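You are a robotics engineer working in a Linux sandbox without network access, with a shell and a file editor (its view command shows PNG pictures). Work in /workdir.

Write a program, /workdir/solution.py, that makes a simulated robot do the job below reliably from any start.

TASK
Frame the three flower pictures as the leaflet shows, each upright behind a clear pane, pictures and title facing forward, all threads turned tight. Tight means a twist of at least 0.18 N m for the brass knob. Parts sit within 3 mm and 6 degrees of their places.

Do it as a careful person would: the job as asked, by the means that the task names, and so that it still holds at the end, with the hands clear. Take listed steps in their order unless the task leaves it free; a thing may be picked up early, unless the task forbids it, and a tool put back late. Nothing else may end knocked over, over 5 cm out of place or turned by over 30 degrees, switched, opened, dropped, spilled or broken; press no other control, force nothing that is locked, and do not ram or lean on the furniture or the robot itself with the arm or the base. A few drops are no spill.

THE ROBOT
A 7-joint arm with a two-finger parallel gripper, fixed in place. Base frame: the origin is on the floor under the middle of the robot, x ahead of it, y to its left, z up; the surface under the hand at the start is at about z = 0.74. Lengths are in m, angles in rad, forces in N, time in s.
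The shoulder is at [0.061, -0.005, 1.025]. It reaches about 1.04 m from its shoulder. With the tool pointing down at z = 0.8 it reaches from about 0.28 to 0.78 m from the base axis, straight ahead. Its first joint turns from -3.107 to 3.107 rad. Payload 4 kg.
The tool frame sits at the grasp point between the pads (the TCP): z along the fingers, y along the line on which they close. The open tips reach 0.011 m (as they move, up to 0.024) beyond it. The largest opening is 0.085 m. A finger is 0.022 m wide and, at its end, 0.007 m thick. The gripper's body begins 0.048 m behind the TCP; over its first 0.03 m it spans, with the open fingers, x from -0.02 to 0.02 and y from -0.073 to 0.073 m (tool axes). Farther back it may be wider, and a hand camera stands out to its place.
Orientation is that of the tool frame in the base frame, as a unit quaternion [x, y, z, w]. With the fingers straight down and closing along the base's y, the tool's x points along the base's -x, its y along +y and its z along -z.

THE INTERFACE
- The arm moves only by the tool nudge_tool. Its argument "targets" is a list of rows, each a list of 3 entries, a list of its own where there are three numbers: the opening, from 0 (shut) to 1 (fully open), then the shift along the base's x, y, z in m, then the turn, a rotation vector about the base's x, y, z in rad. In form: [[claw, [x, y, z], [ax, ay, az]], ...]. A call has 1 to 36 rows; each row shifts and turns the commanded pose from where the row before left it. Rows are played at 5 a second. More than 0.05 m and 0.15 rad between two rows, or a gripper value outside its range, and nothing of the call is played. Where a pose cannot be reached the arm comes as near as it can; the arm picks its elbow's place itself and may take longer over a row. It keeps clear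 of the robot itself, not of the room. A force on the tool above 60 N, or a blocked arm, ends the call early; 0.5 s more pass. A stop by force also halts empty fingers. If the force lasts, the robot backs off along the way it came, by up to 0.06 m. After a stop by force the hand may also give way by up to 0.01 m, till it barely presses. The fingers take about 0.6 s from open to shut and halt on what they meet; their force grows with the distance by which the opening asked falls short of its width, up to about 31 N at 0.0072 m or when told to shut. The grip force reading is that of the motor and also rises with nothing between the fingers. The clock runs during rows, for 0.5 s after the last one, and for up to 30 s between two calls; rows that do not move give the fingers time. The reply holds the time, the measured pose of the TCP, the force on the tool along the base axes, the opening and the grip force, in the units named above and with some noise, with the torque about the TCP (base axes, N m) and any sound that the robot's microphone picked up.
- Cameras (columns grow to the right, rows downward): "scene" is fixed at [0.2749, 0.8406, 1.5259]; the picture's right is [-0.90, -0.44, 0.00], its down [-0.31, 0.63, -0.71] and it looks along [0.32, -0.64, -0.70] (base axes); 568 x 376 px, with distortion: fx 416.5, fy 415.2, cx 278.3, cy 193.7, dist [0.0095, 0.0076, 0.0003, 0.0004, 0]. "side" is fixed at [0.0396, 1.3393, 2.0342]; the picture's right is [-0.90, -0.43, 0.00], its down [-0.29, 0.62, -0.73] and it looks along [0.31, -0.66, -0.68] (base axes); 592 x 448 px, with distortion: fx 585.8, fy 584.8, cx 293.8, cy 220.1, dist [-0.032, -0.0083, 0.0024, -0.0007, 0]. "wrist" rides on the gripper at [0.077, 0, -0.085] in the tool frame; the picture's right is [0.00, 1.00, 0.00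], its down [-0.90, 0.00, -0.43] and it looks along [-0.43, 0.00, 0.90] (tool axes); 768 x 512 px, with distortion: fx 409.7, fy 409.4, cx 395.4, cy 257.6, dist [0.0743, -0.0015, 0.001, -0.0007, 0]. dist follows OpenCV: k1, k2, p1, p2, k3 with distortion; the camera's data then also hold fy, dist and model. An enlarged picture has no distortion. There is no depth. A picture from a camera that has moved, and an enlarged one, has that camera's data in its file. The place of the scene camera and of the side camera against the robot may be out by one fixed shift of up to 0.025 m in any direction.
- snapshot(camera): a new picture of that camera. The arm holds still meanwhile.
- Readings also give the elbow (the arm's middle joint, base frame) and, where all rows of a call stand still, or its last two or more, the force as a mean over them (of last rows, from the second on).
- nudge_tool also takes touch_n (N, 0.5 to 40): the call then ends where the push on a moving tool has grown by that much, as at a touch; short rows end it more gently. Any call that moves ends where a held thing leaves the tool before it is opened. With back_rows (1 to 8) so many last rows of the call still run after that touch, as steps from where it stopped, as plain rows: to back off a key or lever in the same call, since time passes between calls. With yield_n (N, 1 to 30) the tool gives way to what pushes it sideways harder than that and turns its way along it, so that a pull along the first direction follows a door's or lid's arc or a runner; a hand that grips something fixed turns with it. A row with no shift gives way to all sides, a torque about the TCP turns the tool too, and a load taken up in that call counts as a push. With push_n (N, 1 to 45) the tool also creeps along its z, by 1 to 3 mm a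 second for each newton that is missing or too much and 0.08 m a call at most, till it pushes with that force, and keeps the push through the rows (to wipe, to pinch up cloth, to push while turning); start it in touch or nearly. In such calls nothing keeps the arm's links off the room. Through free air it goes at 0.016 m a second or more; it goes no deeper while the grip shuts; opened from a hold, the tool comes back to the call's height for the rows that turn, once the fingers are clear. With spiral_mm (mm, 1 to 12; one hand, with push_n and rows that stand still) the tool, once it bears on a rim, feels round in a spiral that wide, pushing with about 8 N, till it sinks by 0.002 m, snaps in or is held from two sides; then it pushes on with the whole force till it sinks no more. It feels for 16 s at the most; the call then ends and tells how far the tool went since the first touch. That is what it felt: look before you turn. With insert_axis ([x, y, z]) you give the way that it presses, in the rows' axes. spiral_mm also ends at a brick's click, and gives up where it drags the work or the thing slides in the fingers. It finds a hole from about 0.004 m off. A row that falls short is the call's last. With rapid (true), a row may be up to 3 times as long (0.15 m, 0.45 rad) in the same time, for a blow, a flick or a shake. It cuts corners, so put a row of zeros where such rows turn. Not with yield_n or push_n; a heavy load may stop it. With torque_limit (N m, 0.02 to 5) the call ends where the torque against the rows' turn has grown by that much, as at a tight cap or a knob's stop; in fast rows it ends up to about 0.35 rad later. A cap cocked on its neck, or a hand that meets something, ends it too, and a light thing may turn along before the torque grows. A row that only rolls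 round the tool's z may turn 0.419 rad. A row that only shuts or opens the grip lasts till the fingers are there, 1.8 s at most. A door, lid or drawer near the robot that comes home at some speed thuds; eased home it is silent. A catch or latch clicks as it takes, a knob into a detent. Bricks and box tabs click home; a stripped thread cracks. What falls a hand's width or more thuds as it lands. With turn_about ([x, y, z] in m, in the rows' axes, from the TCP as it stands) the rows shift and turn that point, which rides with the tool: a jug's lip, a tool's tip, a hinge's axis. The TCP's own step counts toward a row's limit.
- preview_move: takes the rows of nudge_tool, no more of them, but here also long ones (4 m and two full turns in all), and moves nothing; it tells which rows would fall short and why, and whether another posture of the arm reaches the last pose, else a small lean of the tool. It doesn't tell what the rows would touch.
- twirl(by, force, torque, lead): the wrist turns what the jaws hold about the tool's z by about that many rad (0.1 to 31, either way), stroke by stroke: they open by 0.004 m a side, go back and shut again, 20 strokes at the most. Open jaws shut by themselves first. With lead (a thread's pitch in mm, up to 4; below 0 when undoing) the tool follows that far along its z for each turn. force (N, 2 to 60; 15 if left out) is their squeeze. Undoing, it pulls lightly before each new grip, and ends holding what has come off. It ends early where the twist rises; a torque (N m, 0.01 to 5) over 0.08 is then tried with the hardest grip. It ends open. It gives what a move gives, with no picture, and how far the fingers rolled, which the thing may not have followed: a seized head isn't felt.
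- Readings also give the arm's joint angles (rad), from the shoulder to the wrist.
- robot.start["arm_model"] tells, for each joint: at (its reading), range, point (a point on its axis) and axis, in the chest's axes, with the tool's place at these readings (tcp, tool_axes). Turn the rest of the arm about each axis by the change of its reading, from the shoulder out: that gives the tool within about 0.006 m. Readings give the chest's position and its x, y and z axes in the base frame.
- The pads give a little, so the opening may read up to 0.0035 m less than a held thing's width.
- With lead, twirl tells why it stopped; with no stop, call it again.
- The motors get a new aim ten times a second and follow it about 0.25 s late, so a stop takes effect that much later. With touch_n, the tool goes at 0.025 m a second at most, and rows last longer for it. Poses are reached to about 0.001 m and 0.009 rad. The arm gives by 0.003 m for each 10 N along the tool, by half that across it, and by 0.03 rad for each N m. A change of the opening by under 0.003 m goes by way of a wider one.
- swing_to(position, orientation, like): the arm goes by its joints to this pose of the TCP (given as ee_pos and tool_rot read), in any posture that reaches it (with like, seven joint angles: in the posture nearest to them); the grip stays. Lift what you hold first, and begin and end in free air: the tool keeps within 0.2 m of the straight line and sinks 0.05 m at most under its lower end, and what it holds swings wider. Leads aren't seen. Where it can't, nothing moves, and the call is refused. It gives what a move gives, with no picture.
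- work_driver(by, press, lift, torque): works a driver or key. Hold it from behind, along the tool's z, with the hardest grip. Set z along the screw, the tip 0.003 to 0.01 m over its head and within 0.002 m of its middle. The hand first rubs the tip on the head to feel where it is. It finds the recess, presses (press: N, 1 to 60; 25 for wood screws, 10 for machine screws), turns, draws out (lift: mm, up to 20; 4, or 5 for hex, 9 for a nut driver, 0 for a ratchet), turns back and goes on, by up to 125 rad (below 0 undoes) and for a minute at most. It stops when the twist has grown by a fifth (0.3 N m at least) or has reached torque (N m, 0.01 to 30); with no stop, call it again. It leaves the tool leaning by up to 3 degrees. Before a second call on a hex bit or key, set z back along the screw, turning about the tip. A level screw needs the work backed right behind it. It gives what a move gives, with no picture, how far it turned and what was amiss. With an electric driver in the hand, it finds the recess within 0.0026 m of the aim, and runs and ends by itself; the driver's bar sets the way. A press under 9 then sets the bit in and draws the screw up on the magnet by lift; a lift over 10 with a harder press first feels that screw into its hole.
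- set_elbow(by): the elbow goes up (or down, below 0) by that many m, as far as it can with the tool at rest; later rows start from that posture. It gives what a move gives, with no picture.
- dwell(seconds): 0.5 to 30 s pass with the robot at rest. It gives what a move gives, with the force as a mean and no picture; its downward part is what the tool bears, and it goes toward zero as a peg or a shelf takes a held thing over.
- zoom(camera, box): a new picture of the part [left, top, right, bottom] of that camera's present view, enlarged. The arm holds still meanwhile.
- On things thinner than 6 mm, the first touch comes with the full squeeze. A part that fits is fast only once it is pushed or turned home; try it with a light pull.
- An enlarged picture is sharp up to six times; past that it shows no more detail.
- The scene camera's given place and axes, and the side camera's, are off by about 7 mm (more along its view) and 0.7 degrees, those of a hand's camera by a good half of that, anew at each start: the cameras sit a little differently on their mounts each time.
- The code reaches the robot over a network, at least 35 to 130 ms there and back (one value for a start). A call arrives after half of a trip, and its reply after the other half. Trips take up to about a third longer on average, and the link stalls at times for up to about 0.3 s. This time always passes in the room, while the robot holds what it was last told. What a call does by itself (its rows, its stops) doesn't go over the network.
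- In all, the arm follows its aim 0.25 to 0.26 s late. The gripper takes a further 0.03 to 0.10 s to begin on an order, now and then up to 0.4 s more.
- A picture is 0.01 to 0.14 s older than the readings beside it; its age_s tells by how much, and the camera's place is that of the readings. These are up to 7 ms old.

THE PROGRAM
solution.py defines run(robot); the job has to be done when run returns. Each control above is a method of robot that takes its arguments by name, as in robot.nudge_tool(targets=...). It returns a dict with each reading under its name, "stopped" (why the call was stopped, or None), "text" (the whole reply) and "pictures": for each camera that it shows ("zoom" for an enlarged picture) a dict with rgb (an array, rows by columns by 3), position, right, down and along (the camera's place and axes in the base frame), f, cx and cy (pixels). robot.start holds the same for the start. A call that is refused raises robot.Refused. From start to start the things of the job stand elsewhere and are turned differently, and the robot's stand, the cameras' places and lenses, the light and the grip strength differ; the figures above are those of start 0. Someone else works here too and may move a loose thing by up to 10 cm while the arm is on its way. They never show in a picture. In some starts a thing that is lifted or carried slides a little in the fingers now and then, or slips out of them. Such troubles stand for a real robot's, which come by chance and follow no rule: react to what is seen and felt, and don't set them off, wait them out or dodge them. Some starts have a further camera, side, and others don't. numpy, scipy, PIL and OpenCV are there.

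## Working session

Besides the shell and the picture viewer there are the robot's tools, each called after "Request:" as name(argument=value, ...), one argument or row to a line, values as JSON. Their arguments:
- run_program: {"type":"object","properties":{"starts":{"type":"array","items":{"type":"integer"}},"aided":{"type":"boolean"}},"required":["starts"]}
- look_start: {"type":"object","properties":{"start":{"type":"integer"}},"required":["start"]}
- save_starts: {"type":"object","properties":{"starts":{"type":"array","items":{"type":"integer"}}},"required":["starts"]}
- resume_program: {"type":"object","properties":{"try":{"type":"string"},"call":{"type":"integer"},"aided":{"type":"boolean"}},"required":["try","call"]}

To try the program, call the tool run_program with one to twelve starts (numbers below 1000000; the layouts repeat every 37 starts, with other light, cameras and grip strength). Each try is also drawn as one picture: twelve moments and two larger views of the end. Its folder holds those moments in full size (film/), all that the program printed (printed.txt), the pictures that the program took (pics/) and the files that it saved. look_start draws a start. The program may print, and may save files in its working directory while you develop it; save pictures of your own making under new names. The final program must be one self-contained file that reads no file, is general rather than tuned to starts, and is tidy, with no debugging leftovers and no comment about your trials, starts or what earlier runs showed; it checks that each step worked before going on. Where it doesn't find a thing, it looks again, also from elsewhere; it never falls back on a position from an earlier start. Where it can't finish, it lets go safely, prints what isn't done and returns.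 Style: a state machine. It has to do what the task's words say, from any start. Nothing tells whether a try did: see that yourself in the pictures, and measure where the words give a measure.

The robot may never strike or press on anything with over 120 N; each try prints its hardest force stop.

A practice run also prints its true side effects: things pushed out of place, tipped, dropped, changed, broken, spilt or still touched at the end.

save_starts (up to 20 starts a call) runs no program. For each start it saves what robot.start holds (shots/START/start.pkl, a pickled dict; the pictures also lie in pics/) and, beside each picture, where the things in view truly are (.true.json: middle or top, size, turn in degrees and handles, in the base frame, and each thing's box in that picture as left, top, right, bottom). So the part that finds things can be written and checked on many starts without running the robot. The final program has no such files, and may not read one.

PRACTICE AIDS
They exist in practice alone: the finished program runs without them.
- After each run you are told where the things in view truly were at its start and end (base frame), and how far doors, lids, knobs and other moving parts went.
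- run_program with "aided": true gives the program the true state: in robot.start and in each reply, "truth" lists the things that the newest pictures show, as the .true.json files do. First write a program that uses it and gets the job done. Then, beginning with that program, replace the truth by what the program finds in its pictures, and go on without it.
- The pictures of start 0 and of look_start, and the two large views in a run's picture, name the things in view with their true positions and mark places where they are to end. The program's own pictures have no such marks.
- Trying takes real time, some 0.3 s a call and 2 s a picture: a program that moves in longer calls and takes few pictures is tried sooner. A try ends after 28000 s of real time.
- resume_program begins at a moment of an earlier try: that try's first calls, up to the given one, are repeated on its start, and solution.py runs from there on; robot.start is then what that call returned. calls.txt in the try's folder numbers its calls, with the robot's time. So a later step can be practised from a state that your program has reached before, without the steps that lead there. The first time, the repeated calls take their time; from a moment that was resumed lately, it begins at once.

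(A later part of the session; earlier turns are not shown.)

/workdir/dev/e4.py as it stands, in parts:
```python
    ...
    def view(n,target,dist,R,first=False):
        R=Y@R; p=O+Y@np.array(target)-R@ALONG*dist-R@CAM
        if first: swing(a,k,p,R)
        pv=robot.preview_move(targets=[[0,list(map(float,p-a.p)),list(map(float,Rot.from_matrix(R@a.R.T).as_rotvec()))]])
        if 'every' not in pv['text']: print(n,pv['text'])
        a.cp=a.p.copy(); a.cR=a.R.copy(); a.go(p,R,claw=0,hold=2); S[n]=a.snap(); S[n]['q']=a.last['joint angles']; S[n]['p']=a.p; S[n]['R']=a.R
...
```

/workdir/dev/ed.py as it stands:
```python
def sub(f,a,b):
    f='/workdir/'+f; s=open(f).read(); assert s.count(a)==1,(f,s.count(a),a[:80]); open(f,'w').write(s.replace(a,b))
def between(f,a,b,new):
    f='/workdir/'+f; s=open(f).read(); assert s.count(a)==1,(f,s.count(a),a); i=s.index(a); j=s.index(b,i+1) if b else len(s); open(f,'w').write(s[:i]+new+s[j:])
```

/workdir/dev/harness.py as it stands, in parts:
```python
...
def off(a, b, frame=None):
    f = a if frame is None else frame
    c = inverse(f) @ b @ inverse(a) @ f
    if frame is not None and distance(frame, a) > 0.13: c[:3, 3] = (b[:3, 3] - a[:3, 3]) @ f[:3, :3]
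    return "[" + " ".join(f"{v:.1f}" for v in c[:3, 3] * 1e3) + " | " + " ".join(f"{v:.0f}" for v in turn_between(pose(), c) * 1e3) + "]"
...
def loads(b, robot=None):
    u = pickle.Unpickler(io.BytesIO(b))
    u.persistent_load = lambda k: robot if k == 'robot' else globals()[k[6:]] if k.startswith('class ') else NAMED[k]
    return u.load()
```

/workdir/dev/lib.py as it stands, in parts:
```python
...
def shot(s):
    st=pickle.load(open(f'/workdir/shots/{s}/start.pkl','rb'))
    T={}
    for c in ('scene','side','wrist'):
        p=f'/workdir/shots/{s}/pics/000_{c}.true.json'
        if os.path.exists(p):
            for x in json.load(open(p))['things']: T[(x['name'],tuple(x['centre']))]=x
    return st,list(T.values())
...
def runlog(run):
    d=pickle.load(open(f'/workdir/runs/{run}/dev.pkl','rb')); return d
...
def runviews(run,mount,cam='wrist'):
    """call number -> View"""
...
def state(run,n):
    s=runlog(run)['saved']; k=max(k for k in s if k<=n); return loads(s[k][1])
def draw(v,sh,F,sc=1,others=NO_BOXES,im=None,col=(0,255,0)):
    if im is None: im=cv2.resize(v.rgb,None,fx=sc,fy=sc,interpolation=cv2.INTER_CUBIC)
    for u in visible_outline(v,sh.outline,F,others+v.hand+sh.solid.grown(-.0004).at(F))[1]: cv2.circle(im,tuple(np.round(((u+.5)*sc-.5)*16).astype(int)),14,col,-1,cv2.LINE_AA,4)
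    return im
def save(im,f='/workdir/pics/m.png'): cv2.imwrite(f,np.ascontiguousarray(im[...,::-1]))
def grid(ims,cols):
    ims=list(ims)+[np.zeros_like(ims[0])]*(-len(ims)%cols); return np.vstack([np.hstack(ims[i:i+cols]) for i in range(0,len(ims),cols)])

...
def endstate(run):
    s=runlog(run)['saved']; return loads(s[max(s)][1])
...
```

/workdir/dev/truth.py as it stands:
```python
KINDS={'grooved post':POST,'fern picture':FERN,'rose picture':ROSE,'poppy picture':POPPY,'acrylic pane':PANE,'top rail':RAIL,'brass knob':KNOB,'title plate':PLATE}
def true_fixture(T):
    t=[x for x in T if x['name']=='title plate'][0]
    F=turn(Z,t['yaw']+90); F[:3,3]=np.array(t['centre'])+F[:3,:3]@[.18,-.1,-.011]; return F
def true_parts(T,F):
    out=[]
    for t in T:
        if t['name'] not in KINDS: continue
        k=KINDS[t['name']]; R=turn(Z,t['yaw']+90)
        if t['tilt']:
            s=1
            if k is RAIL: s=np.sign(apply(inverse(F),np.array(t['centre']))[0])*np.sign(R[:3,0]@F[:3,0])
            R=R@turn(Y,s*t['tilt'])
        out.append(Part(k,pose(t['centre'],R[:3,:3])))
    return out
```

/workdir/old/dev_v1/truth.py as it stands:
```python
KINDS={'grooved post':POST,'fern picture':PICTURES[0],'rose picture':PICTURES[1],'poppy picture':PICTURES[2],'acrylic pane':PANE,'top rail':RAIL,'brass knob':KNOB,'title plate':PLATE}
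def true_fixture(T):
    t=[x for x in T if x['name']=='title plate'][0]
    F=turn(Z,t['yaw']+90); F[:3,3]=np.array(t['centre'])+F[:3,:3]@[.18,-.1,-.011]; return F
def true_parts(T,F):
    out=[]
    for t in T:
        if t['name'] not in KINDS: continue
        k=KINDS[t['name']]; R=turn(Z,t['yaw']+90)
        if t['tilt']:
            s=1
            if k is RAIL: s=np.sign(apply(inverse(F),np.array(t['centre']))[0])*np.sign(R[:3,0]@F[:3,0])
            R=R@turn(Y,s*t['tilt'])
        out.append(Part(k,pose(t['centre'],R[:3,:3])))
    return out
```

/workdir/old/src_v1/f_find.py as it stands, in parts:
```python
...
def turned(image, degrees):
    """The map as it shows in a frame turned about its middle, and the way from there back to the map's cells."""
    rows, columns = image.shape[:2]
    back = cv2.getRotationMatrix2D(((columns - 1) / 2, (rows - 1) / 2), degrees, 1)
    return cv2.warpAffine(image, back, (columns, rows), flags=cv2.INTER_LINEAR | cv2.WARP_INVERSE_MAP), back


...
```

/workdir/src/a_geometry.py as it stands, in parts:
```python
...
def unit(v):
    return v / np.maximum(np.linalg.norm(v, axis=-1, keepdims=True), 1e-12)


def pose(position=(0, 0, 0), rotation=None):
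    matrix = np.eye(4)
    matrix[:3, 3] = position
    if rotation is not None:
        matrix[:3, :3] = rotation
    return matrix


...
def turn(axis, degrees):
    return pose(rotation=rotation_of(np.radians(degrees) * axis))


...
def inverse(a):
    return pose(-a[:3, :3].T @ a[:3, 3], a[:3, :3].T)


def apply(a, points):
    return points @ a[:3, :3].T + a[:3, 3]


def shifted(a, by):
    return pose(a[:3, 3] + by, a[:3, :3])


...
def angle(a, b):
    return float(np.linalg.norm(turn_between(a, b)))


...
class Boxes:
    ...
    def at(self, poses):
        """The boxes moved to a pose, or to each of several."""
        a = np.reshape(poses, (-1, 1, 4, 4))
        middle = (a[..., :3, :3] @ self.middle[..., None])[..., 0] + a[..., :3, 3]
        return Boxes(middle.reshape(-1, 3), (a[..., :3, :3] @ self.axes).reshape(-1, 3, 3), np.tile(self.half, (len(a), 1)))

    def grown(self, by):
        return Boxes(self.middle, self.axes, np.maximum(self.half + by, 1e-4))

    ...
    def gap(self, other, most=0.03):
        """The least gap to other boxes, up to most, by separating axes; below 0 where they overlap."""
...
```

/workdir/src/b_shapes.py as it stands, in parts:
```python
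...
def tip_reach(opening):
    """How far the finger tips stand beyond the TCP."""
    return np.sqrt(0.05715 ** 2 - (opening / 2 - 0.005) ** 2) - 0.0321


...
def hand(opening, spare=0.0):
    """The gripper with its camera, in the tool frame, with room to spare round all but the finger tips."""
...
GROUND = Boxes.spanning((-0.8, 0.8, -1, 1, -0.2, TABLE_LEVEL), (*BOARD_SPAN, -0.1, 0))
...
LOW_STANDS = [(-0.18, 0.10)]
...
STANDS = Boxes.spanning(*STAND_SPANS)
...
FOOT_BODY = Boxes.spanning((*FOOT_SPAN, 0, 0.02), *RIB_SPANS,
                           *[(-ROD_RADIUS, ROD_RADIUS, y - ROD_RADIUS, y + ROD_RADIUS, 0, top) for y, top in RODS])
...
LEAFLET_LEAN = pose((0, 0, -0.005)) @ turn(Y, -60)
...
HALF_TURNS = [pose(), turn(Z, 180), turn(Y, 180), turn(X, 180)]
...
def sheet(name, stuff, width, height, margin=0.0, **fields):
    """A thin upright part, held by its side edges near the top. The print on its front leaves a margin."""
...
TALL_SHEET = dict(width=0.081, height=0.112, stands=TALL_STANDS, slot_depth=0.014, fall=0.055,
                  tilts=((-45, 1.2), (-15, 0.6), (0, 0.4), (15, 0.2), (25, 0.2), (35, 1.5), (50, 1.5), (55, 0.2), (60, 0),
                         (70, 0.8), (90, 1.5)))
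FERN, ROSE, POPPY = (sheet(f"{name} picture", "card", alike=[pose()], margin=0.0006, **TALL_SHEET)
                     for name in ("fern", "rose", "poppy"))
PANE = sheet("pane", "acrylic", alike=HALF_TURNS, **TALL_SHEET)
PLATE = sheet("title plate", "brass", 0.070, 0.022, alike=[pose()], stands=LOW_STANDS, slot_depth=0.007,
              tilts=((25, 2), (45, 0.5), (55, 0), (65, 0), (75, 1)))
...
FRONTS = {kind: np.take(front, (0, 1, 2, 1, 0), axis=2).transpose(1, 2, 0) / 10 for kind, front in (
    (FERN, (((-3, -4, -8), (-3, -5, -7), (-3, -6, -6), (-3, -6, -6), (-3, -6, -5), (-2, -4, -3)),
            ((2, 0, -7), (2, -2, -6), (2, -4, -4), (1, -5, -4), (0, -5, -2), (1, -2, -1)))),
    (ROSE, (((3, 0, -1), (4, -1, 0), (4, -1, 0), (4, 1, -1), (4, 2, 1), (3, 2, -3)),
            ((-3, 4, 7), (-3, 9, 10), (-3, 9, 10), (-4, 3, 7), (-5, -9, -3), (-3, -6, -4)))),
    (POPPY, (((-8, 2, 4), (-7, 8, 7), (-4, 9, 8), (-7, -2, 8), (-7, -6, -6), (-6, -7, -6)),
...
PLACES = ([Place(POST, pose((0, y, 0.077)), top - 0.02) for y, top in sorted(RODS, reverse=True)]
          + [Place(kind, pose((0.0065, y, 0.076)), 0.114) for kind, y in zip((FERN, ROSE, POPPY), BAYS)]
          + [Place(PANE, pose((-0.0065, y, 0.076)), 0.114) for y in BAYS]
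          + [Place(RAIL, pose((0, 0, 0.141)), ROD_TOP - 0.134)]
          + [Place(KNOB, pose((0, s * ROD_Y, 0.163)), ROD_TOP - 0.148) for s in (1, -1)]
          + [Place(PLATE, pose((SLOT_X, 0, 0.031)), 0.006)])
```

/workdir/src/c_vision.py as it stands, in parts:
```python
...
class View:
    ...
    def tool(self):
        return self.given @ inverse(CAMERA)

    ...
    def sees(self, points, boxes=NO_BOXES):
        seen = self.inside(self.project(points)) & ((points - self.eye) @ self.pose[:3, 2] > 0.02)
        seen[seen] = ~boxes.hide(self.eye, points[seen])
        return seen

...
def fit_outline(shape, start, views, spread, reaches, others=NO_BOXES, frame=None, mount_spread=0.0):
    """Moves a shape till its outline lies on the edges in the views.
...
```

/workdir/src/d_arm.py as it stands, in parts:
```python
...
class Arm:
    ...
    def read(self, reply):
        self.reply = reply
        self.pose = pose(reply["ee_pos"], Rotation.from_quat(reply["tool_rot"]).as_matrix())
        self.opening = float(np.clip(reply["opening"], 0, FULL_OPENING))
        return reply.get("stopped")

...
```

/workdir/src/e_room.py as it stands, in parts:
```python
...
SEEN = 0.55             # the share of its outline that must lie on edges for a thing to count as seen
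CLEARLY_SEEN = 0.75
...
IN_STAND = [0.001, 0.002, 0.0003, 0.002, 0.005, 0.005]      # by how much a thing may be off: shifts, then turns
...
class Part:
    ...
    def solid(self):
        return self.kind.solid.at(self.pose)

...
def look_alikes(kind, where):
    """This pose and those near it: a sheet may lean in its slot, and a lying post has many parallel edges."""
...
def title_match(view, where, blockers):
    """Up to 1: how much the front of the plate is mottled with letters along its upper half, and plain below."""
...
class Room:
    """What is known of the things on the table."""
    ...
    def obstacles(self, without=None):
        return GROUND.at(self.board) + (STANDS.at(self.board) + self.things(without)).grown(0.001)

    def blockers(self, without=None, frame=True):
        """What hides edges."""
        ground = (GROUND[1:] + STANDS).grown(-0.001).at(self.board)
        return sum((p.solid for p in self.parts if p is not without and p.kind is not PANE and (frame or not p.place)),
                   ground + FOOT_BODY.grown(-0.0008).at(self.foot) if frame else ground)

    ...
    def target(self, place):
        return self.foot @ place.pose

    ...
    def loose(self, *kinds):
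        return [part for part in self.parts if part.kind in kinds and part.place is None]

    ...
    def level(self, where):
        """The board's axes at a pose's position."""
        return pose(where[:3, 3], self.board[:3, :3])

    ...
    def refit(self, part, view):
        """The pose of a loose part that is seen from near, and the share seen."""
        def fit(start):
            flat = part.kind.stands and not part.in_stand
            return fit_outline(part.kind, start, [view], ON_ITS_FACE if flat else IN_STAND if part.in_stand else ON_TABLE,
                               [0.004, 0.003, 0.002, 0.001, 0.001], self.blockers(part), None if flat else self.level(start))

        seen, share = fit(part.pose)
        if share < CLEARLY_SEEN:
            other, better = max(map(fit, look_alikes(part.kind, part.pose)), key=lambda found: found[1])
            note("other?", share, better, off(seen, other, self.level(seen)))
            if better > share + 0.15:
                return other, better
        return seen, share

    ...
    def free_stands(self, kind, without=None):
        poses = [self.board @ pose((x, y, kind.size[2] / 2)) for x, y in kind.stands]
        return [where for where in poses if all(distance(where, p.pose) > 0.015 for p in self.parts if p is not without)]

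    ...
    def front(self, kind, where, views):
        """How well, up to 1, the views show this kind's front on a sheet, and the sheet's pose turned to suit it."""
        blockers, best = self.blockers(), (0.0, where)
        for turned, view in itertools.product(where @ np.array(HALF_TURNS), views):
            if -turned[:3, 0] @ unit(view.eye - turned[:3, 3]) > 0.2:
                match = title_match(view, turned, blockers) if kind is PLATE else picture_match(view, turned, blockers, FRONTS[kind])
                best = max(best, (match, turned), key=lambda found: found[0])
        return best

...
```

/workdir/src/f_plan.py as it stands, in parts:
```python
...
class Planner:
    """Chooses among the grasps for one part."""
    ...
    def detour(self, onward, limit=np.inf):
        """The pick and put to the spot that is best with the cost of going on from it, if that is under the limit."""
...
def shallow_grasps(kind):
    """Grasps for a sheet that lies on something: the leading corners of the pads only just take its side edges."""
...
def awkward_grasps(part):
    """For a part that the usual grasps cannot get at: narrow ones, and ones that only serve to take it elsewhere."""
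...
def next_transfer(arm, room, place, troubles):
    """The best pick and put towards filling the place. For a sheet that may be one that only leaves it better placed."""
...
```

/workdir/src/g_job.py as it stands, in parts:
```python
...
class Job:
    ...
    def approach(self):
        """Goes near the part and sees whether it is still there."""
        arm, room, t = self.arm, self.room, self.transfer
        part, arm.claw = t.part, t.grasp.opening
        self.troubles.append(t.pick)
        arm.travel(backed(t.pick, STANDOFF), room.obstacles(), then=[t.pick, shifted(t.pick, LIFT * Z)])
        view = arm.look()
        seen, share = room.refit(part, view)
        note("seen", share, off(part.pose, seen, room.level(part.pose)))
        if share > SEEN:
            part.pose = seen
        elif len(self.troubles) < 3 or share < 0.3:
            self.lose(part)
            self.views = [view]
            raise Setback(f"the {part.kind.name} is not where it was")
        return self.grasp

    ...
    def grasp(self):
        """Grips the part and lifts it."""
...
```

```bash
cd /workdir && python - <<'EOF'
exec(open('/workdir/dev/ed.py').read())
g='src/g_job.py'
sub(g,'''        if share > SEEN:
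            part.pose = seen
        elif''','''        if share > SEEN:
            part.pose, planned = seen, part.pose
            if angle(planned, seen) > 0.2:
                self.troubles.pop()
                return self.choose
        elif''')
EOF
cat > t41.py <<'EOF'
exec(open('dev/lib.py').read())
QUIET=1
for run in ('019_start0','019_start3','019_start8','019_start9','019_start10','019_start6'):
    d=runlog(run); S=endstate(run); V=runviews(run,S['arm'].mount); r=S['room']
    last=max(k for k,v in d['saved'].items() if v[0]=='grasp'); r=state(run,60)['room']
    where=[p for p in r.parts if p.kind is PLATE][0].pose; B=r.blockers(); out=[[],[],[],[]]
    for k,v in V.items():
        if k>last or not v.sees(where[None,:3,3],v.hand)[0]: continue
        for i,h in enumerate(HALF_TURNS):
            t=where@h; c=-t[:3,0]@unit(v.eye-t[:3,3])
            if c>.2: out[i].append(f"{title_match(v,t,B):.2f}({np.linalg.norm(v.eye-t[:3,3]):.2f},{c:.1f})")
    print(run)
    for o,n in zip(out,('true','back','back-flip','upside')): print('  ',n,' '.join(o[:14]))
# approach refits
for run in ('019_start1','019_start6','019_start19'):
    d=runlog(run); S=endstate(run); V=runviews(run,S['arm'].mount)
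    for k,(nm,b) in d['saved'].items():
        if nm=='approach':
            s=loads(b); r=s['room']; p=s['transfer'].part; n=min((j for j in V if j>k),default=None)
            if n is None or k>460: continue
            seen,share=r.refit(p,V[n]); T=[x for x in V[n].truth if x['name'] in KINDS and KINDS[x['name']] is p.kind]
            e=min((seen[:3,3]-x['centre'] for x in T),key=np.linalg.norm)@r.board[:3,:3]*1e3 if T else None
            print(run,n,p.kind.name,round(share,2),off(p.pose,seen,r.level(seen)),e.round(1) if T else '')
EOF
python t41.py
```

```text
019_start0
   true 0.98(0.42,0.6) 0.00(0.36,0.2) 0.76(0.41,0.2) 0.93(0.40,0.4) 0.99(0.31,0.3) 1.00(0.19,0.5)
   back 0.19(0.42,0.3) 0.25(0.41,0.6) 0.56(0.38,0.3) 0.38(0.50,0.2) 0.21(0.41,0.3) 0.27(0.43,0.5) 0.40(0.38,0.5) 0.29(0.43,0.5) 0.35(0.38,0.5) 0.18(0.29,0.2) 0.28(0.46,0.2) 0.25(0.23,0.3) 0.15(0.38,0.5) 0.24(0.40,0.5)
   back-flip 0.41(0.42,0.3) 0.55(0.41,0.6) 0.00(0.38,0.3) 0.60(0.50,0.2) 0.66(0.41,0.3) 0.56(0.43,0.5) 0.35(0.38,0.5) 0.42(0.43,0.5) 0.40(0.38,0.5) 0.37(0.29,0.2) 0.46(0.46,0.2) 0.36(0.23,0.3) 0.72(0.38,0.5) 0.49(0.40,0.5)
   upside 0.18(0.42,0.6) 0.00(0.36,0.2) 0.57(0.41,0.2) 0.21(0.40,0.4) 0.06(0.31,0.3) 0.02(0.19,0.5)
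019_start3
   true 0.99(0.34,0.6) 0.64(0.43,0.2) 0.99(0.32,0.3) 1.00(0.19,0.5)
   back 0.37(0.54,0.2) 0.13(0.40,0.3) 0.13(0.52,0.4) 0.11(0.47,0.4) 0.24(0.43,0.5) 0.29(0.39,0.5) 0.19(0.44,0.5) 0.28(0.39,0.5) 0.18(0.38,0.5) 0.19(0.41,0.4) 0.24(0.41,0.5) 0.10(0.50,0.4)
   back-flip 0.00(0.54,0.2) 0.34(0.40,0.3) 0.59(0.52,0.4) 0.47(0.47,0.4) 0.31(0.43,0.5) 0.40(0.39,0.5) 0.44(0.44,0.5) 0.39(0.39,0.5) 0.43(0.38,0.5) 0.47(0.41,0.4) 0.44(0.41,0.5) 0.73(0.50,0.4)
   upside 0.13(0.34,0.6) 0.21(0.43,0.2) 0.06(0.32,0.3) 0.02(0.19,0.5)
019_start8
   true 0.84(0.37,0.5) 0.80(0.41,0.4) 0.96(0.31,0.3) 1.00(0.19,0.5)
   back 0.22(0.39,0.3) 0.52(0.39,0.6) 0.16(0.46,0.3) 0.09(0.44,0.4) 0.13(0.45,0.4) 0.10(0.33,0.4) 0.22(0.43,0.5) 0.32(0.39,0.5) 0.29(0.42,0.5) 0.27(0.43,0.5) 0.24(0.37,0.5) 0.18(0.38,0.5) 0.17(0.40,0.4) 0.56(0.41,0.6)
   back-flip 0.35(0.39,0.3) 0.00(0.39,0.6) 0.65(0.46,0.3) 0.92(0.44,0.4) 0.76(0.45,0.4) 0.66(0.33,0.4) 0.36(0.43,0.5) 0.37(0.39,0.5) 0.43(0.42,0.5) 0.38(0.43,0.5) 0.37(0.37,0.5) 0.49(0.38,0.5) 0.63(0.40,0.4) 0.00(0.41,0.6)
   upside 0.41(0.37,0.5) 0.40(0.41,0.4) 0.12(0.31,0.3) 0.03(0.19,0.5)
019_start9
   true 0.95(0.37,0.5) 0.96(0.35,0.5) 0.64(0.45,0.2) 0.99(0.31,0.3) 0.99(0.27,0.3) 1.00(0.19,0.5) 0.42(0.16,0.3) 1.00(0.19,0.5) 0.99(0.19,0.3)
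   back 0.24(0.40,0.3) 0.22(0.39,0.5) 0.14(0.40,0.3) 0.14(0.52,0.3) 0.10(0.48,0.4) 0.26(0.43,0.5) 0.29(0.38,0.5) 0.00(0.38,0.5) 0.21(0.38,0.5) 0.18(0.40,0.4) 0.22(0.47,0.3)
   back-flip 0.32(0.40,0.3) 0.58(0.39,0.5) 0.67(0.40,0.3) 0.74(0.52,0.3) 0.56(0.48,0.4) 0.48(0.43,0.5) 0.42(0.38,0.5) 0.53(0.38,0.5) 0.57(0.38,0.5) 0.57(0.40,0.4) 0.39(0.47,0.3)
   upside 0.17(0.37,0.5) 0.15(0.35,0.5) 0.44(0.45,0.2) 0.05(0.31,0.3) 0.00(0.27,0.3) 0.03(0.19,0.5) 0.35(0.16,0.3) 0.03(0.19,0.5) 0.06(0.19,0.3)
019_start10
   true 0.88(0.43,0.3) 0.98(0.20,0.3)
   back 0.17(0.41,0.3) 0.20(0.41,0.5) 0.22(0.39,0.3) 0.24(0.42,0.2) 0.18(0.55,0.3) 0.14(0.47,0.3) 0.38(0.52,0.5) 0.29(0.45,0.5) 0.37(0.41,0.6) 0.37(0.44,0.5) 0.36(0.44,0.5) 0.34(0.39,0.5) 0.29(0.44,0.5) 0.26(0.39,0.5)
   back-flip 0.29(0.41,0.3) 0.63(0.41,0.5) 0.37(0.39,0.3) 0.52(0.42,0.2) 0.46(0.55,0.3) 0.78(0.47,0.3) 0.00(0.52,0.5) 0.36(0.45,0.5) 0.33(0.41,0.6) 0.41(0.44,0.5) 0.25(0.44,0.5) 0.45(0.39,0.5) 0.33(0.44,0.5) 0.38(0.39,0.5)
   upside 0.16(0.43,0.3) 0.05(0.20,0.3)
019_start6
   true 0.80(0.39,0.3)
   back 0.21(0.39,0.3) 0.16(0.38,0.6) 0.14(0.37,0.5) 0.59(0.43,0.4) 0.16(0.38,0.4) 0.44(0.37,0.5) 0.13(0.51,0.4) 0.09(0.47,0.4)
   back-flip 0.27(0.39,0.3) 0.60(0.38,0.6) 0.62(0.37,0.5) 0.00(0.43,0.4) 0.77(0.38,0.4) 0.00(0.37,0.5) 0.83(0.51,0.4) 0.64(0.47,0.4)
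   upside 0.58(0.39,0.3)
019_start1 50 post 0.82 [0.3 0.6 -0.0 | -0 0 -1] [ 0.2  0.6 -0.1]
019_start1 78 post 0.79 [-0.1 0.1 -0.0 | -0 0 1] [-0.2 -0.7 -0. ]
019_start1 101 post 0.83 [0.1 -3.0 4.6 | 1571 -1 1] [-0.1 -0.5 -0.1]
019_start1 113 post 0.86 [0.0 -3.0 4.9 | 1571 3 3] [-0.1  0.2 -0. ]
019_start1 117 post 0.96 [0.2 0.1 -0.0 | 0 -0 1] [ 0.3 -0.5 -0. ]
019_start1 135 post 0.79 [0.1 0.4 -0.0 | 0 -0 -1] [ 0.2 -0.3 -0. ]
019_start1 160 post 0.72 [1.0 -0.1 -0.0 | -0 0 -5] [-0.3 -0.  -0.1]
019_start1 180 post 0.82 [0.0 0.7 -0.0 | -0 -0 2] [-0.2  0.  -0.1]
019_start1 213 post 0.84 [2.2 1.8 -0.0 | 0 -0 -1] [ 0.8 -0.2 -0. ]
019_start1 233 fern picture 0.74 [-1.3 0.1 -0.2 | 0 31 -0] [-1.4 -0.4 -0.4]
019_start1 252 rose picture 0.91 [-0.1 1.2 -0.0 | 0 0 -0] [ 0.4  0.3 -0.2]
019_start1 272 poppy picture 0.8 [-0.2 0.3 -0.0 | 0 0 1] [ 0.2 -0.3 -0.2]
019_start1 292 pane 0.47 [3.3 0.2 -0.1 | 0 4 0] [-0.3 -0.3 -0.1]
019_start1 335 pane 0.58 [0.2 0.0 -0.0 | -0 1 -1] [ 0.8 -0.5 -0.1]
019_start1 355 pane 0.57 [-1.1 -0.3 -0.0 | 0 -1 -0] [-0.6 -0.9 -0.1]
019_start1 374 pane 0.96 [2.9 0.0 -0.3 | -0 68 -2] [-0.3 -0.2 -0.2]
019_start6 49 post 0.82 [-2.3 0.5 0.0 | 0 -0 1] [-1.1  0.  -1.2]
019_start6 75 post 0.81 [-2.2 0.4 0.0 | -0 0 2] [-1.   0.1 -1.1]
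019_start6 98 post 0.81 [-0.6 0.1 -0.0 | -0 -0 -5] [-0.6  0.3 -1.2]
019_start6 142 post 0.84 [0.2 -0.1 0.0 | -0 -0 -6] [-0.6  0.3 -1.1]
019_start6 162 post 0.82 [-2.1 0.4 -0.0 | 0 -0 -0] [-1.  -0.  -1.1]
019_start6 191 post 0.71 [-1.3 0.8 -0.0 | 0 0 -1] [ 0.   1.1 -1.1]
019_start6 212 fern picture 0.83 [-0.5 -0.1 0.0 | -0 1 0] [-0.6  0.3 -1. ]
019_start19 39 post 0.82 [-1.0 0.6 -0.0 | 0 -0 5] [-0.9  0.3 -0.7]
019_start19 61 post 0.86 [-1.0 0.7 0.0 | 0 0 2] [-0.8  0.3 -0.7]
019_start19 86 post 0.96 [-1.4 1.1 0.0 | -0 0 -0] [-1.2  0.3 -0.7]
019_start19 114 post 0.83 [-1.5 -3.0 4.7 | 1571 3 4] [-1.1  0.2 -0.7]
019_start19 118 post 0.93 [0.1 0.3 -0.0 | 0 0 -1] [-1.   0.5 -0.7]
019_start19 137 post 0.87 [-0.4 -1.5 -0.0 | 0 -0 -4] [-0.5  0.2 -0.7]
019_start19 159 fern picture 0.88 [-0.8 -0.4 -0.2 | -0 31 -0] [-1.3  0.1 -0.8]
019_start19 178 rose picture 0.89 [0.4 -0.7 -0.0 | -0 -1 0] [-0.1 -0.5 -0.8]
019_start19 197 poppy picture 0.95 [-0.2 -0.1 0.1 | 0 1 0] [-0.5  0.5 -0.7]
019_start19 217 pane 0.64 [-0.5 0.0 -0.0 | -0 -2 -1] [-0.2  0.4 -0.7]
019_start19 238 pane 0.61 [-0.1 0.4 -0.0 | -0 -1 -1] [ 0.2  0.5 -0.8]
019_start19 257 pane 0.94 [-0.5 -0.1 -0.0 | 0 -1 -1] [-0.1  0.4 -0.7]
019_start19 276 top rail 1.0 [-0.1 -0.9 -0.0 | -0 -0 -1] [-0.3 -0.4 -0.7]
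019_start19 294 top rail 0.98 [0.2 -0.6 -0.0 | -0 -0 0] [-0.1 -0.  -0.7]
019_start19 318 top rail 0.84 [0.4 1.4 -0.0 | 0 -0 2] [-0.4  0.7 -0.7]
019_start19 345 knob 0.88 [-0.0 0.3 -0.0 | 0 0 -1] [-0.   0.3 -0.7]
019_start19 396 knob 0.91 [0.4 -1.5 -0.0 | 0 -0 0] [-0.4  0.3 -0.7]
```

```bash
cd /workdir && cat > t42.py <<'EOF'
exec(open('dev/lib.py').read())
ims=[]
for run,n in (('019_start1',233),('019_start19',159),('019_start1',292)):
    d=runlog(run); S=endstate(run); V=runviews(run,S['arm'].mount); s=state(run,n-1); r=s['room']; p=s['transfer'].part; v=V[n]
    for sh in (p.kind,PANE):
        for st in look_alikes(p.kind,p.pose):
            w,share=fit_outline(sh,st,[v],IN_STAND,[.004,.003,.002,.001,.001],r.blockers(p),r.level(st)); print(run,n,sh.name,round(share,2),off(p.pose,w,r.level(w)))
    w,share=fit_outline(p.kind,p.pose,[v],IN_STAND,[.004,.003,.002,.001,.001],r.blockers(p),r.level(p.pose))
    im=draw(v,p.kind,w,2,r.blockers(p)); ims.append(im[100:800,500:1080])
save(grid(ims,3))
EOF
python t42.py
```

```text
019_start1 233 fern picture 0.55 [-0.5 0.5 0.0 | 0 -0 0]
019_start1 233 fern picture 0.59 [-1.6 0.2 -0.1 | 0 -34 0]
019_start1 233 fern picture 0.74 [-1.3 0.1 -0.2 | 0 31 -0]
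019_start1 233 fern picture 0.07 [-2.3 0.2 -0.3 | 0 -69 -0]
019_start1 233 fern picture 0.52 [0.1 -0.1 -0.3 | 0 65 -0]
019_start1 233 pane 0.97 [-0.3 0.2 0.0 | -0 0 -0]
019_start1 233 pane 0.56 [0.8 0.2 0.2 | 0 -31 0]
019_start1 233 pane 0.72 [-0.9 0.2 -0.1 | -0 31 0]
019_start1 233 pane 0.11 [-1.2 -0.0 -0.1 | 0 -68 0]
019_start1 233 pane 0.07 [0.9 -0.0 -0.3 | 0 67 -0]
019_start19 159 fern picture 0.54 [0.3 0.0 0.0 | 0 1 0]
019_start19 159 fern picture 0.57 [-0.6 -0.4 0.0 | 0 -33 -0]
019_start19 159 fern picture 0.88 [-0.8 -0.4 -0.2 | -0 31 -0]
019_start19 159 fern picture 0.13 [-2.9 -0.4 -0.3 | 0 -69 0]
019_start19 159 fern picture 0.62 [-2.1 -0.4 -0.3 | -0 65 0]
019_start19 159 pane 0.99 [0.4 -0.4 0.0 | -0 1 -0]
019_start19 159 pane 0.56 [-0.5 -0.4 0.0 | 0 -33 -0]
019_start19 159 pane 0.82 [-0.6 -0.4 -0.2 | -0 31 -0]
019_start19 159 pane 0.07 [-2.2 -0.4 -0.2 | 0 -69 -0]
019_start19 159 pane 0.05 [1.7 -0.3 -0.3 | -0 69 -0]
019_start1 292 pane 0.47 [3.3 0.2 -0.1 | 0 4 0]
019_start1 292 pane 0.08 [-1.8 0.2 -0.1 | 0 -35 -0]
019_start1 292 pane 0.59 [3.9 -0.1 -0.2 | -0 38 -0]
019_start1 292 pane 0.06 [-3.6 0.0 -0.4 | 0 -70 -0]
019_start1 292 pane 0.37 [5.1 -0.2 -0.5 | -0 71 -1]
019_start1 292 pane 0.47 [3.3 0.2 -0.1 | 0 4 0]
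019_start1 292 pane 0.08 [-1.8 0.2 -0.1 | 0 -35 -0]
019_start1 292 pane 0.59 [3.9 -0.1 -0.2 | -0 38 -0]
019_start1 292 pane 0.06 [-3.6 0.0 -0.4 | 0 -70 -0]
019_start1 292 pane 0.37 [5.1 -0.2 -0.5 | -0 71 -1]
```

View /workdir/pics/m.png

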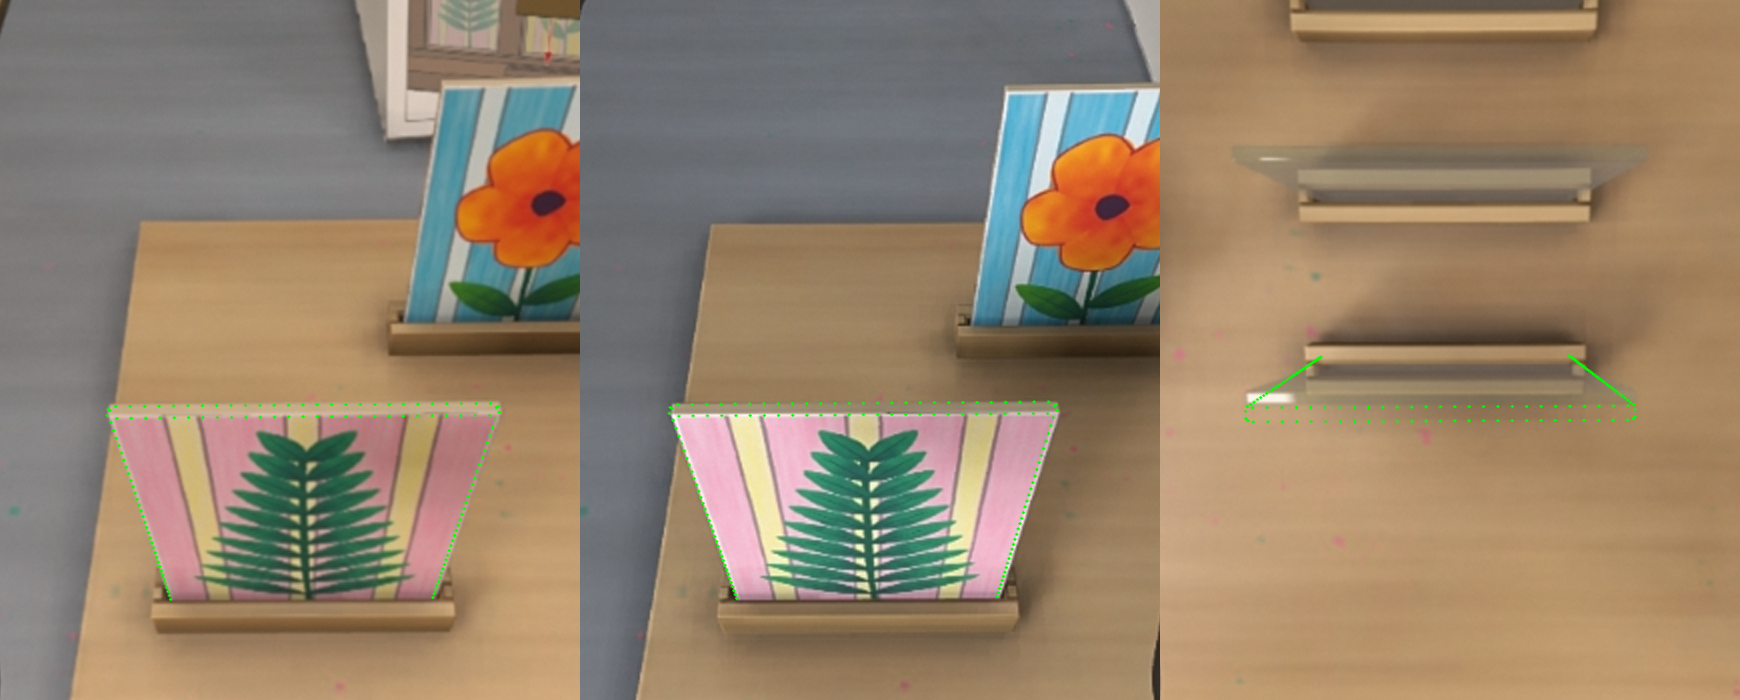

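```bash
cd /workdir && cat > t42.py <<'EOF'
exec(open('dev/lib.py').read())
QUIET=1
shapes=[sheet('x','card',alike=[pose()],margin=m,**TALL_SHEET) for m in (0,.0002,.0004,.0006)]
res={}
for run in sorted(glob.glob('runs/019_*')+glob.glob('runs/018_*')+glob.glob('runs/017_*')):
    run=os.path.basename(run); d=runlog(run); S=endstate(run); V=runviews(run,S['arm'].mount)
    for k,(nm,b) in d['saved'].items():
        if nm in('approach','verify'):
            s=loads(b); r=s['room']; t=s['transfer']; p=t.part; n=min((j for j in V if j>k),default=None)
            if n is None or p.kind not in FRONTS: continue
            st=p.pose if nm=='approach' else t.target
            res.setdefault((nm,p.kind.name),[]).append([fit_outline(sh,st,[V[n]],IN_STAND,[.004,.003,.002,.001,.001],r.blockers(p),r.level(st))[1] for sh in shapes])
for k,v in sorted(res.items()): print(k); print(np.array(v).T.round(2))
EOF
python t42.py
```

```text
Traceback (most recent call last):
  File "/workdir/t42.py", line 6, in <module>
    run=os.path.basename(run); d=runlog(run); S=endstate(run); V=runviews(run,S['arm'].mount)
                                 ~~~~~~^^^^^
  File "<string>", line 15, in runlog
FileNotFoundError: [Errno 2] No such file or directory: '/workdir/runs/017_start1/dev.pkl'
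```

```bash
cd /workdir && sed -i "s/+glob.glob('runs\/018_\*')+glob.glob('runs\/017_\*')//" t42.py && python t42.py
```

```text
('approach', 'fern picture')
[[0.97 0.97 0.97 0.99 0.99 0.99 0.97 0.87 0.99 0.97]
 [0.76 0.97 0.97 0.99 1.   0.99 0.99 0.99 0.99 0.8 ]
 [0.79 0.97 0.98 0.99 1.   0.99 0.98 0.88 0.99 0.8 ]
 [0.82 0.55 0.69 0.54 1.   0.54 0.83 0.81 0.54 0.82]]
('approach', 'poppy picture')
[[0.37 0.27 0.46 0.79 0.8  0.97 0.31 0.33 0.42 0.68 0.51 0.51 0.54 0.9  0.99]
 [0.63 0.54 0.49 0.79 0.8  0.97 0.62 0.63 0.49 0.81 0.61 0.61 0.61 0.9  0.94]
 [0.65 0.53 0.67 0.79 0.8  0.95 0.55 0.66 0.66 0.87 0.81 0.97 0.64 0.9  0.88]
 [0.95 0.89 0.69 0.8  0.8  0.95 0.95 0.95 0.74 0.8  0.97 0.97 0.68 0.9  0.93]]
('approach', 'rose picture')
[[0.9  0.91 0.83 0.93 0.26 0.83 0.7  0.89 0.93 0.61 0.95]
 [0.62 0.91 0.83 0.96 0.87 0.84 0.73 0.85 0.93 0.77 0.73]
 [0.66 0.91 0.83 0.97 0.58 0.84 0.7  0.56 0.93 0.83 0.72]
 [0.82 0.91 0.85 0.89 0.6  0.84 0.67 0.61 0.93 0.78 0.81]]
('verify', 'fern picture')
[[0.98 0.96 0.98 1.   1.   1.   0.97 1.   0.95]
 [0.92 0.96 0.98 1.   1.   1.   0.98 1.   0.95]
 [0.98 0.95 0.98 0.98 1.   1.   0.98 1.   0.95]
 [0.98 0.96 0.98 1.   1.   1.   0.98 1.   0.95]]
('verify', 'poppy picture')
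[[1.   1.   1.   0.97 1.   0.97 1.   0.95]
 [1.   1.   1.   0.97 1.   0.97 1.   0.95]
 [1.   1.   1.   0.97 1.   0.97 1.   0.95]
 [1.   1.   1.   0.95 1.   0.97 1.   0.97]]
('verify', 'rose picture')
[[0.98 1.   1.   0.85 1.   0.94 1.   0.85 0.85]
 [0.98 1.   1.   0.85 1.   0.94 1.   0.83 0.85]
 [0.98 1.   1.   0.85 1.   0.94 1.   0.84 0.85]
 [0.98 1.   1.   0.86 1.   0.94 1.   0.84 0.85]]
```

```bash
cd /workdir && python - <<'EOF'
exec(open('/workdir/dev/ed.py').read())
b,e='src/b_shapes.py','src/e_room.py'
sub(b,'''FERN, ROSE, POPPY = (sheet(f"{name} picture", "card", alike=[pose()], margin=0.0006, **TALL_SHEET)
                     for name in ("fern", "rose", "poppy"))''','''FERN, ROSE, POPPY = (sheet(f"{name} picture", "card", alike=[pose()], margin=margin, **TALL_SHEET)
                     for name, margin in (("fern", 0.0002), ("rose", 0.0002), ("poppy", 0.0006)))''')
sub(e,'''        if share < CLEARLY_SEEN:
            other, better''','''        if share < 0.65:
            other, better''')
sub(e,'''better > share + 0.15:''','''better > share + 0.18:''')
sub(e,'''unit(view.eye - turned[:3, 3]) > 0.2:''','''unit(view.eye - turned[:3, 3]) > (0.45 if kind is PLATE else 0.2):''')
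EOF
cat t16.py; cat > t43.py <<'EOF'
exec(open('dev/lib.py').read())
QUIET=1
class R:
    def __init__(s,st): s.start=st
rng=np.random.default_rng(int(os.environ.get('SEED',0)))
for s in map(int,sys.argv[1:]):
    st,T=shot(s); F=true_fixture(T); arm=Arm(R(st))
    for idx in (4,5,6,7,9,13,13):
        room=Room(F,pose((.22,0,0))@LEAFLET_LEAN); room.parts=true_parts(T,F); place=PLACES[idx]; kind=place.kind
        for pl in PLACES[:idx]:
            p=room.loose(pl.kind)[0]; p.pose=room.target(pl); p.place=pl
        part=room.loose(kind)[0]
        if kind is PANE: room.parts=[p for p in room.parts if p is part or p.kind is not PANE or p.place]; 
        for _ in range(999):
            y=rng.uniform(-.1,.42) if idx<7 else rng.uniform(-.4,.1) if idx<10 else rng.uniform(-.1,.2)
            x=rng.uniform(-.3,.1); lie=kind.lies[rng.integers(2)]
            w=F@shifted(turn(Z,rng.uniform(0,360))@lie,(x,y,.0015 if x>-.23 else -.0105))
            if kind.solid.at(w).gap(room.obstacles(part)[2:])>0 and kind.solid.at(w).gap(GROUND.at(F))>-.0005: break
        part.pose=true=w; down=lie[2,0]>0; out=[]; t0=time.time()
        if down and kind is not PANE: part.unread=True; part.pose=w@(pose(),turn(X,180))[rng.integers(2)]
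        for step in range(7):
            t=next_transfer(arm,room,place,[])
            if t is None: out.append('NONE'); break
            what='PLACE' if t.place else 'stand' if abs(t.target[2,2])>.5 else 'flat'
            zg=(t.grasp.tool@np.r_[0,0,tip_reach(t.grasp.width),1])[2]*1e3
            out.append(f"{what}(t{t.grasp.tilt} z{zg:.0f} {'s' if t.grasp.press else ''} c{t.cost:.1f})")
            if t.place: break
            true=t.target@inverse(part.pose@t.alike)@true; part.pose=t.target
            if part.unread:
                fr=-true[:3,0]
                if fr[2]>.5 or fr@F[:3,0]<-.5: part.unread=False; part.pose=true; out.append('read'+('^' if true[2,2]>-.5 else 'v'))
                elif abs(true[2,2])>.5: part.pose=true if true[2,2]>0 else true@turn(X,180)
        print(s,kind.name[:5],'down' if down else 'up  ',f'({x:.2f},{y:.2f}) {time.time()-t0:.0f}s',' '.join(out),flush=True)
EOF
(python t43.py 0 1 3 > /tmp/a.txt 2>&1 &  python t43.py 8 10 19 > /tmp/b.txt 2>&1; wait); cat /tmp/a.txt /tmp/b.txt
```

```text
exec(open('/workdir/dev/lib.py').read())
class R: pass
for s in map(int,sys.argv[1:]):
    st,T=shot(s); r=R(); r.start=st; arm=Arm(r); F=true_fixture(T)
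    vs=[View(st['pictures']['scene'],np.zeros(6))]
    room=Room(F,find_leaflet(vs,F)[1]); room.parts=true_parts(T,F); t0=time.time(); out=[]
    if room.missing(): print(s,'missing',[k.name for k in room.missing()])
    for place in PLACES:
        if not room.loose(place.kind): continue
        for it in range(5):
            e=early_transfer(arm,room,[]) if place is PLACES[0] else None
            t=e or next_transfer(arm,room,place,[])
            if t is None: out.append('NONE '+place.kind.name+str([apply(inverse(F),p.pose[:3,3]) for p in room.loose(place.kind)])); p=room.loose(place.kind)[0]; p.pose,p.place=room.target(place),place; break
            out.append(('E:' if e else '' if t.place else 'r:')+t.part.kind.name.split()[-1][:4]+f'{t.grasp.tilt}/{t.cost:.1f}'+(str((inverse(F)@t.pick)[:3,1:].T.round(3)).replace('\n','') if e else '')+('N' if t.grasp.play<.01 else '')+(str(apply(inverse(F),t.target[:3,3])[:2]) if e else ''))
            t.part.pose,t.part.place=t.target,t.place
            if t.place: break
    print(s,f'{time.time()-t0:.0f}s',' '.join(out),flush=True)
0 fern  down (0.10,0.10) 9s flat(t-60 z-38 s c9.7) stand(t-120 z-44 s c5.5) stand(t50 z47  c3.5) stand(t50 z47  c3.5) stand(t50 z47  c3.5) stand(t50 z47  c3.5) stand(t50 z47  c3.5)
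0 rose  down (-0.15,0.39) 11s stand(t110 z-38 s c5.8) stand(t20 z44  c3.5) stand(t20 z44  c3.5) stand(t20 z44  c3.5) stand(t20 z44  c3.5) stand(t20 z44  c3.5) stand(t20 z44  c3.5)
0 poppy up   (-0.19,0.38) 4s PLACE(t60 z44 s c3.1)
0 pane down (-0.13,-0.23) 9s stand(t90 z0 s c3.0) PLACE(t60 z48  c0.4)
0 pane down (-0.20,-0.27) 8s PLACE(t60 z44 s c2.2)
0 title up   (-0.13,-0.01) 1s PLACE(t50 z1 s c3.6)
0 title down (-0.15,0.19) 0s NONE
1 fern  up   (-0.15,-0.07) 13s flat(t-90 z0 s c7.2) PLACE(t60 z44 s c2.4)
1 rose  up   (0.01,0.41) 2s NONE
1 poppy down (0.07,0.40) 15s stand(t-60 z44 s c6.1) stand(t15 z44  c1.7) readv flat(t-90 z0 s c4.6) stand(t90 z44 s c3.5) PLACE(t15 z44  c0.6)
1 pane up   (-0.30,-0.11) 9s PLACE(t60 z44 s c2.2)
1 pane up   (-0.22,-0.06) 5s stand(t95 z52  c3.3) PLACE(t20 z44  c0.6)
1 title up   (0.08,0.08) 3s flat(t-90 z0 s c8.2) PLACE(t50 z1 s c3.6)
1 title up   (-0.23,0.12) 1s PLACE(t50 z1 s c3.6)
3 fern  down (0.10,0.07) 0s NONE
3 rose  down (-0.30,0.19) 10s stand(t90 z0 s c4.6) stand(t20 z44  c3.5) stand(t20 z44  c3.5) stand(t20 z44  c3.5) stand(t20 z44  c3.5) stand(t20 z44  c3.5) stand(t20 z44  c3.5)
3 poppy down (-0.30,-0.05) 11s stand(t-90 z0 s c4.6) stand(t20 z44  c3.5) stand(t20 z44  c3.5) stand(t20 z44  c3.5) stand(t20 z44  c3.5) stand(t20 z44  c3.5) stand(t20 z44  c3.5)
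3 pane up   (0.09,-0.11) 4s NONE
3 pane up   (-0.21,-0.14) 7s PLACE(t60 z44 s c2.2)
3 title down (-0.09,0.12) 0s NONE
3 title down (-0.11,0.15) 6s flat(t-90 z0 s c8.6) flat(t-90 z0 s c8.6) flat(t-90 z0 s c8.6) flat(t-90 z0 s c8.6) flat(t-90 z0 s c8.6) flat(t-90 z0 s c8.6) flat(t-90 z0 s c8.6)
8 fern  down (0.10,0.10) 9s flat(t-90 z44 s c8.6) stand(t-120 z-44 s c5.5) stand(t40 z46  c3.5) stand(t40 z46  c3.5) stand(t40 z46  c3.5) stand(t40 z46  c3.5) stand(t40 z46  c3.5)
8 rose  down (-0.15,0.39) 11s stand(t100 z-38 s c5.5) stand(t5 z44  c1.8) readv flat(t-90 z-44 s c6.9) PLACE(t60 z44 s c2.3)
8 poppy up   (-0.19,0.38) 7s stand(t80 z44 s c3.9) PLACE(t15 z44  c0.6)
8 pane up   (-0.29,-0.09) 11s stand(t-100 z0 s c3.2) PLACE(t60 z48  c0.4)
8 pane down (-0.13,-0.23) 8s stand(t90 z0 s c3.2) PLACE(t25 z45  c0.6)
8 title down (-0.20,-0.02) 7s flat(t-90 z0 s c8.6) flat(t-90 z0 s c8.6) flat(t-90 z0 s c8.6) flat(t-90 z0 s c8.6) flat(t-90 z0 s c8.6) flat(t-90 z0 s c8.6) flat(t-90 z0 s c8.6)
8 title up   (-0.18,-0.06) 3s flat(t-90 z0 s c7.3) PLACE(t50 z1 s c2.6)
10 fern  up   (-0.15,0.40) 11s flat(t-90 z38 s c7.2) PLACE(t60 z44 s c2.5)
10 rose  up   (0.01,0.41) 2s NONE
10 poppy down (0.10,0.08) 15s stand(t-90 z0 s c4.6) stand(t15 z44  c1.8) readv flat(t-90 z0 s c4.6) stand(t90 z44 s c3.4) PLACE(t15 z44  c0.6)
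10 pane up   (-0.30,-0.11) 8s PLACE(t60 z44 s c2.2)
10 pane up   (-0.22,-0.06) 5s stand(t95 z52  c2.8) PLACE(t25 z45  c0.6)
10 title up   (0.08,0.08) 3s flat(t-90 z0 s c8.0) PLACE(t50 z1 s c3.4)
10 title up   (-0.23,0.12) 2s PLACE(t50 z1 s c3.4)
19 fern  down (0.10,0.07) 9s stand(t-120 z-44 s c5.9) stand(t55 z47  c3.5) stand(t55 z47  c3.5) stand(t55 z47  c3.5) stand(t55 z47  c3.5) stand(t55 z47  c3.5) stand(t55 z47  c3.5)
19 rose  up   (0.07,0.42) 3s stand(t-50 z44 s c4.9) PLACE(t60 z48  c0.2)
19 poppy up   (-0.30,-0.05) 4s PLACE(t60 z44 s c2.9)
19 pane down (-0.21,-0.26) 6s PLACE(t60 z44 s c2.2)
19 pane up   (-0.22,-0.38) 5s PLACE(t60 z44 s c1.9)
19 title down (-0.22,0.08) 4s flat(t90 z-7 s c8.7) flat(t90 z0 s c8.6) flat(t90 z0 s c8.6) flat(t90 z0 s c8.6) flat(t90 z0 s c8.6) flat(t90 z0 s c8.6) flat(t90 z0 s c8.6)
19 title down (-0.16,-0.02) 5s flat(t-90 z0 s c8.6) flat(t-90 z0 s c8.6) flat(t-90 z0 s c8.6) flat(t-90 z0 s c8.6) flat(t-90 z0 s c8.6) flat(t-90 z0 s c8.6) flat(t-90 z0 s c8.6)
```

```bash
cd /workdir && python - <<'EOF'
exec(open('/workdir/dev/ed.py').read())
e,f='src/e_room.py','src/f_plan.py'
between(e,'''        hidden = 0 if kind is PANE''',None,'''        turns = HALF_TURNS if kind is PANE or part.unread else HALF_TURNS[:2]
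        return [(spot, cost + 1.5) for spot, cost in found] \\
            + [(where @ turned, 0.0) for where in self.free_stands(kind, part) for turned in turns]
''')
between(f,'''    options = (Planner(arm, room, part, troubles, awkward_grasps(part)).detour(lambda''','''def early_transfer''','''
    def prospect(spot, least):
        hidden = place.kind is not PANE and spot[:3, 0] @ (Z - room.board[:3, 0]) > 0.5
        return 6 * hidden + 3 * abs(spot[2, 0])
    options = (Planner(arm, room, part, troubles, awkward_grasps(part)).detour(prospect) for part in parts if part.kind.stands)
    return next(filter(None, options), None)


''')
exec(open('dev/lib.py').read())
W=pose((*LOW_STANDS[0],.011))
for g in shallow_grasps(PLATE):
    if 0<g.tilt<=70 and g.tool[0,2]>0:
        print(g.tilt,(apply(g.tool,tip_reach(g.width)*Z)*1e3).round(1),round(g.cost,2),[round(1e3*hand(o).at(W@g.tool).gap(STANDS.grown(.001)+GROUND),1) for o in (g.width,g.opening)], round(1e3*hand(g.width).at(PLACES[-1].pose@pose((0,0,-.002))@g.tool).gap(FOOT_BODY.grown(.001)+GROUND),1))
EOF
```

```text
50 [-4.1  0.  -1. ] 1.05 [-2.5, -0.5] -1.6
50 [-6.9  0.  -1. ] 2.17 [-0.3, 1.6] -0.0
50 [-4.1  0.  -7. ] 1.05 [-6.0, -3.2] -6.0
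50 [-6.9  0.  -7. ] 2.17 [-4.4, -3.2] -3.9
50 [-4.1  0.   0. ] 1.05 [-1.8, 0.1] -1.0
50 [-6.9  0.   0. ] 2.17 [0.3, 2.3] 0.6
50 [-4.1  0.   1. ] 1.15 [-1.2, 0.8] -0.3
50 [-6.9  0.   1. ] 2.17 [0.9, 2.9] 1.2
60 [-2.5  0.  -1. ] 0.98 [-4.6, -2.6] -3.4
60 [-5.3  0.  -1. ] 1.97 [-2.2, -0.2] -2.5
60 [-6.3  0.  -1. ] 2.12 [-1.3, 0.6] -2.1
60 [-2.5  0.  -7. ] 0.98 [-6.0, -4.5] -8.4
60 [-5.3  0.  -7. ] 1.97 [-5.5, -4.5] -6.0
60 [-6.3  0.  -7. ] 2.12 [-5.5, -4.5] -5.1
60 [-2.5  0.   0. ] 1.01 [-4.1, -2.1] -2.9
60 [-5.3  0.   0. ] 1.97 [-1.7, 0.3] -1.5
60 [-6.3  0.   0. ] 2.12 [-0.8, 1.1] -1.5
60 [-2.5  0.   1. ] 1.1 [-3.6, -1.6] -2.4
60 [-5.3  0.   1. ] 1.97 [-1.2, 0.8] -0.5
60 [-6.3  0.   1. ] 2.12 [-0.3, 1.6] -0.5
70 [-0.8  0.  -1. ] 0.88 [-6.0, -3.0] -5.5
70 [-3.6  0.  -1. ] 1.64 [-4.4, -2.4] -3.3
70 [-4.6  0.  -1. ] 1.79 [-3.5, -1.5] -3.3
70 [-0.8  0.  -7. ] 0.88 [-6.3, -5.7] -9.3
70 [-3.6  0.  -7. ] 1.64 [-6.3, -5.7] -8.3
70 [-4.6  0.  -7. ] 1.79 [-6.3, -5.7] -7.4
70 [-0.8  0.   0. ] 0.9 [-6.0, -3.0] -5.2
70 [-3.6  0.   0. ] 1.64 [-4.1, -2.1] -2.5
70 [-4.6  0.   0. ] 1.79 [-3.1, -1.2] -2.3
70 [-0.8  0.   1. ] 0.95 [-6.0, -3.0] -4.8
70 [-3.6  0.   1. ] 1.72 [-3.7, -1.8] -2.2
70 [-4.6  0.   1. ] 1.87 [-2.8, -0.8] -1.3
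```

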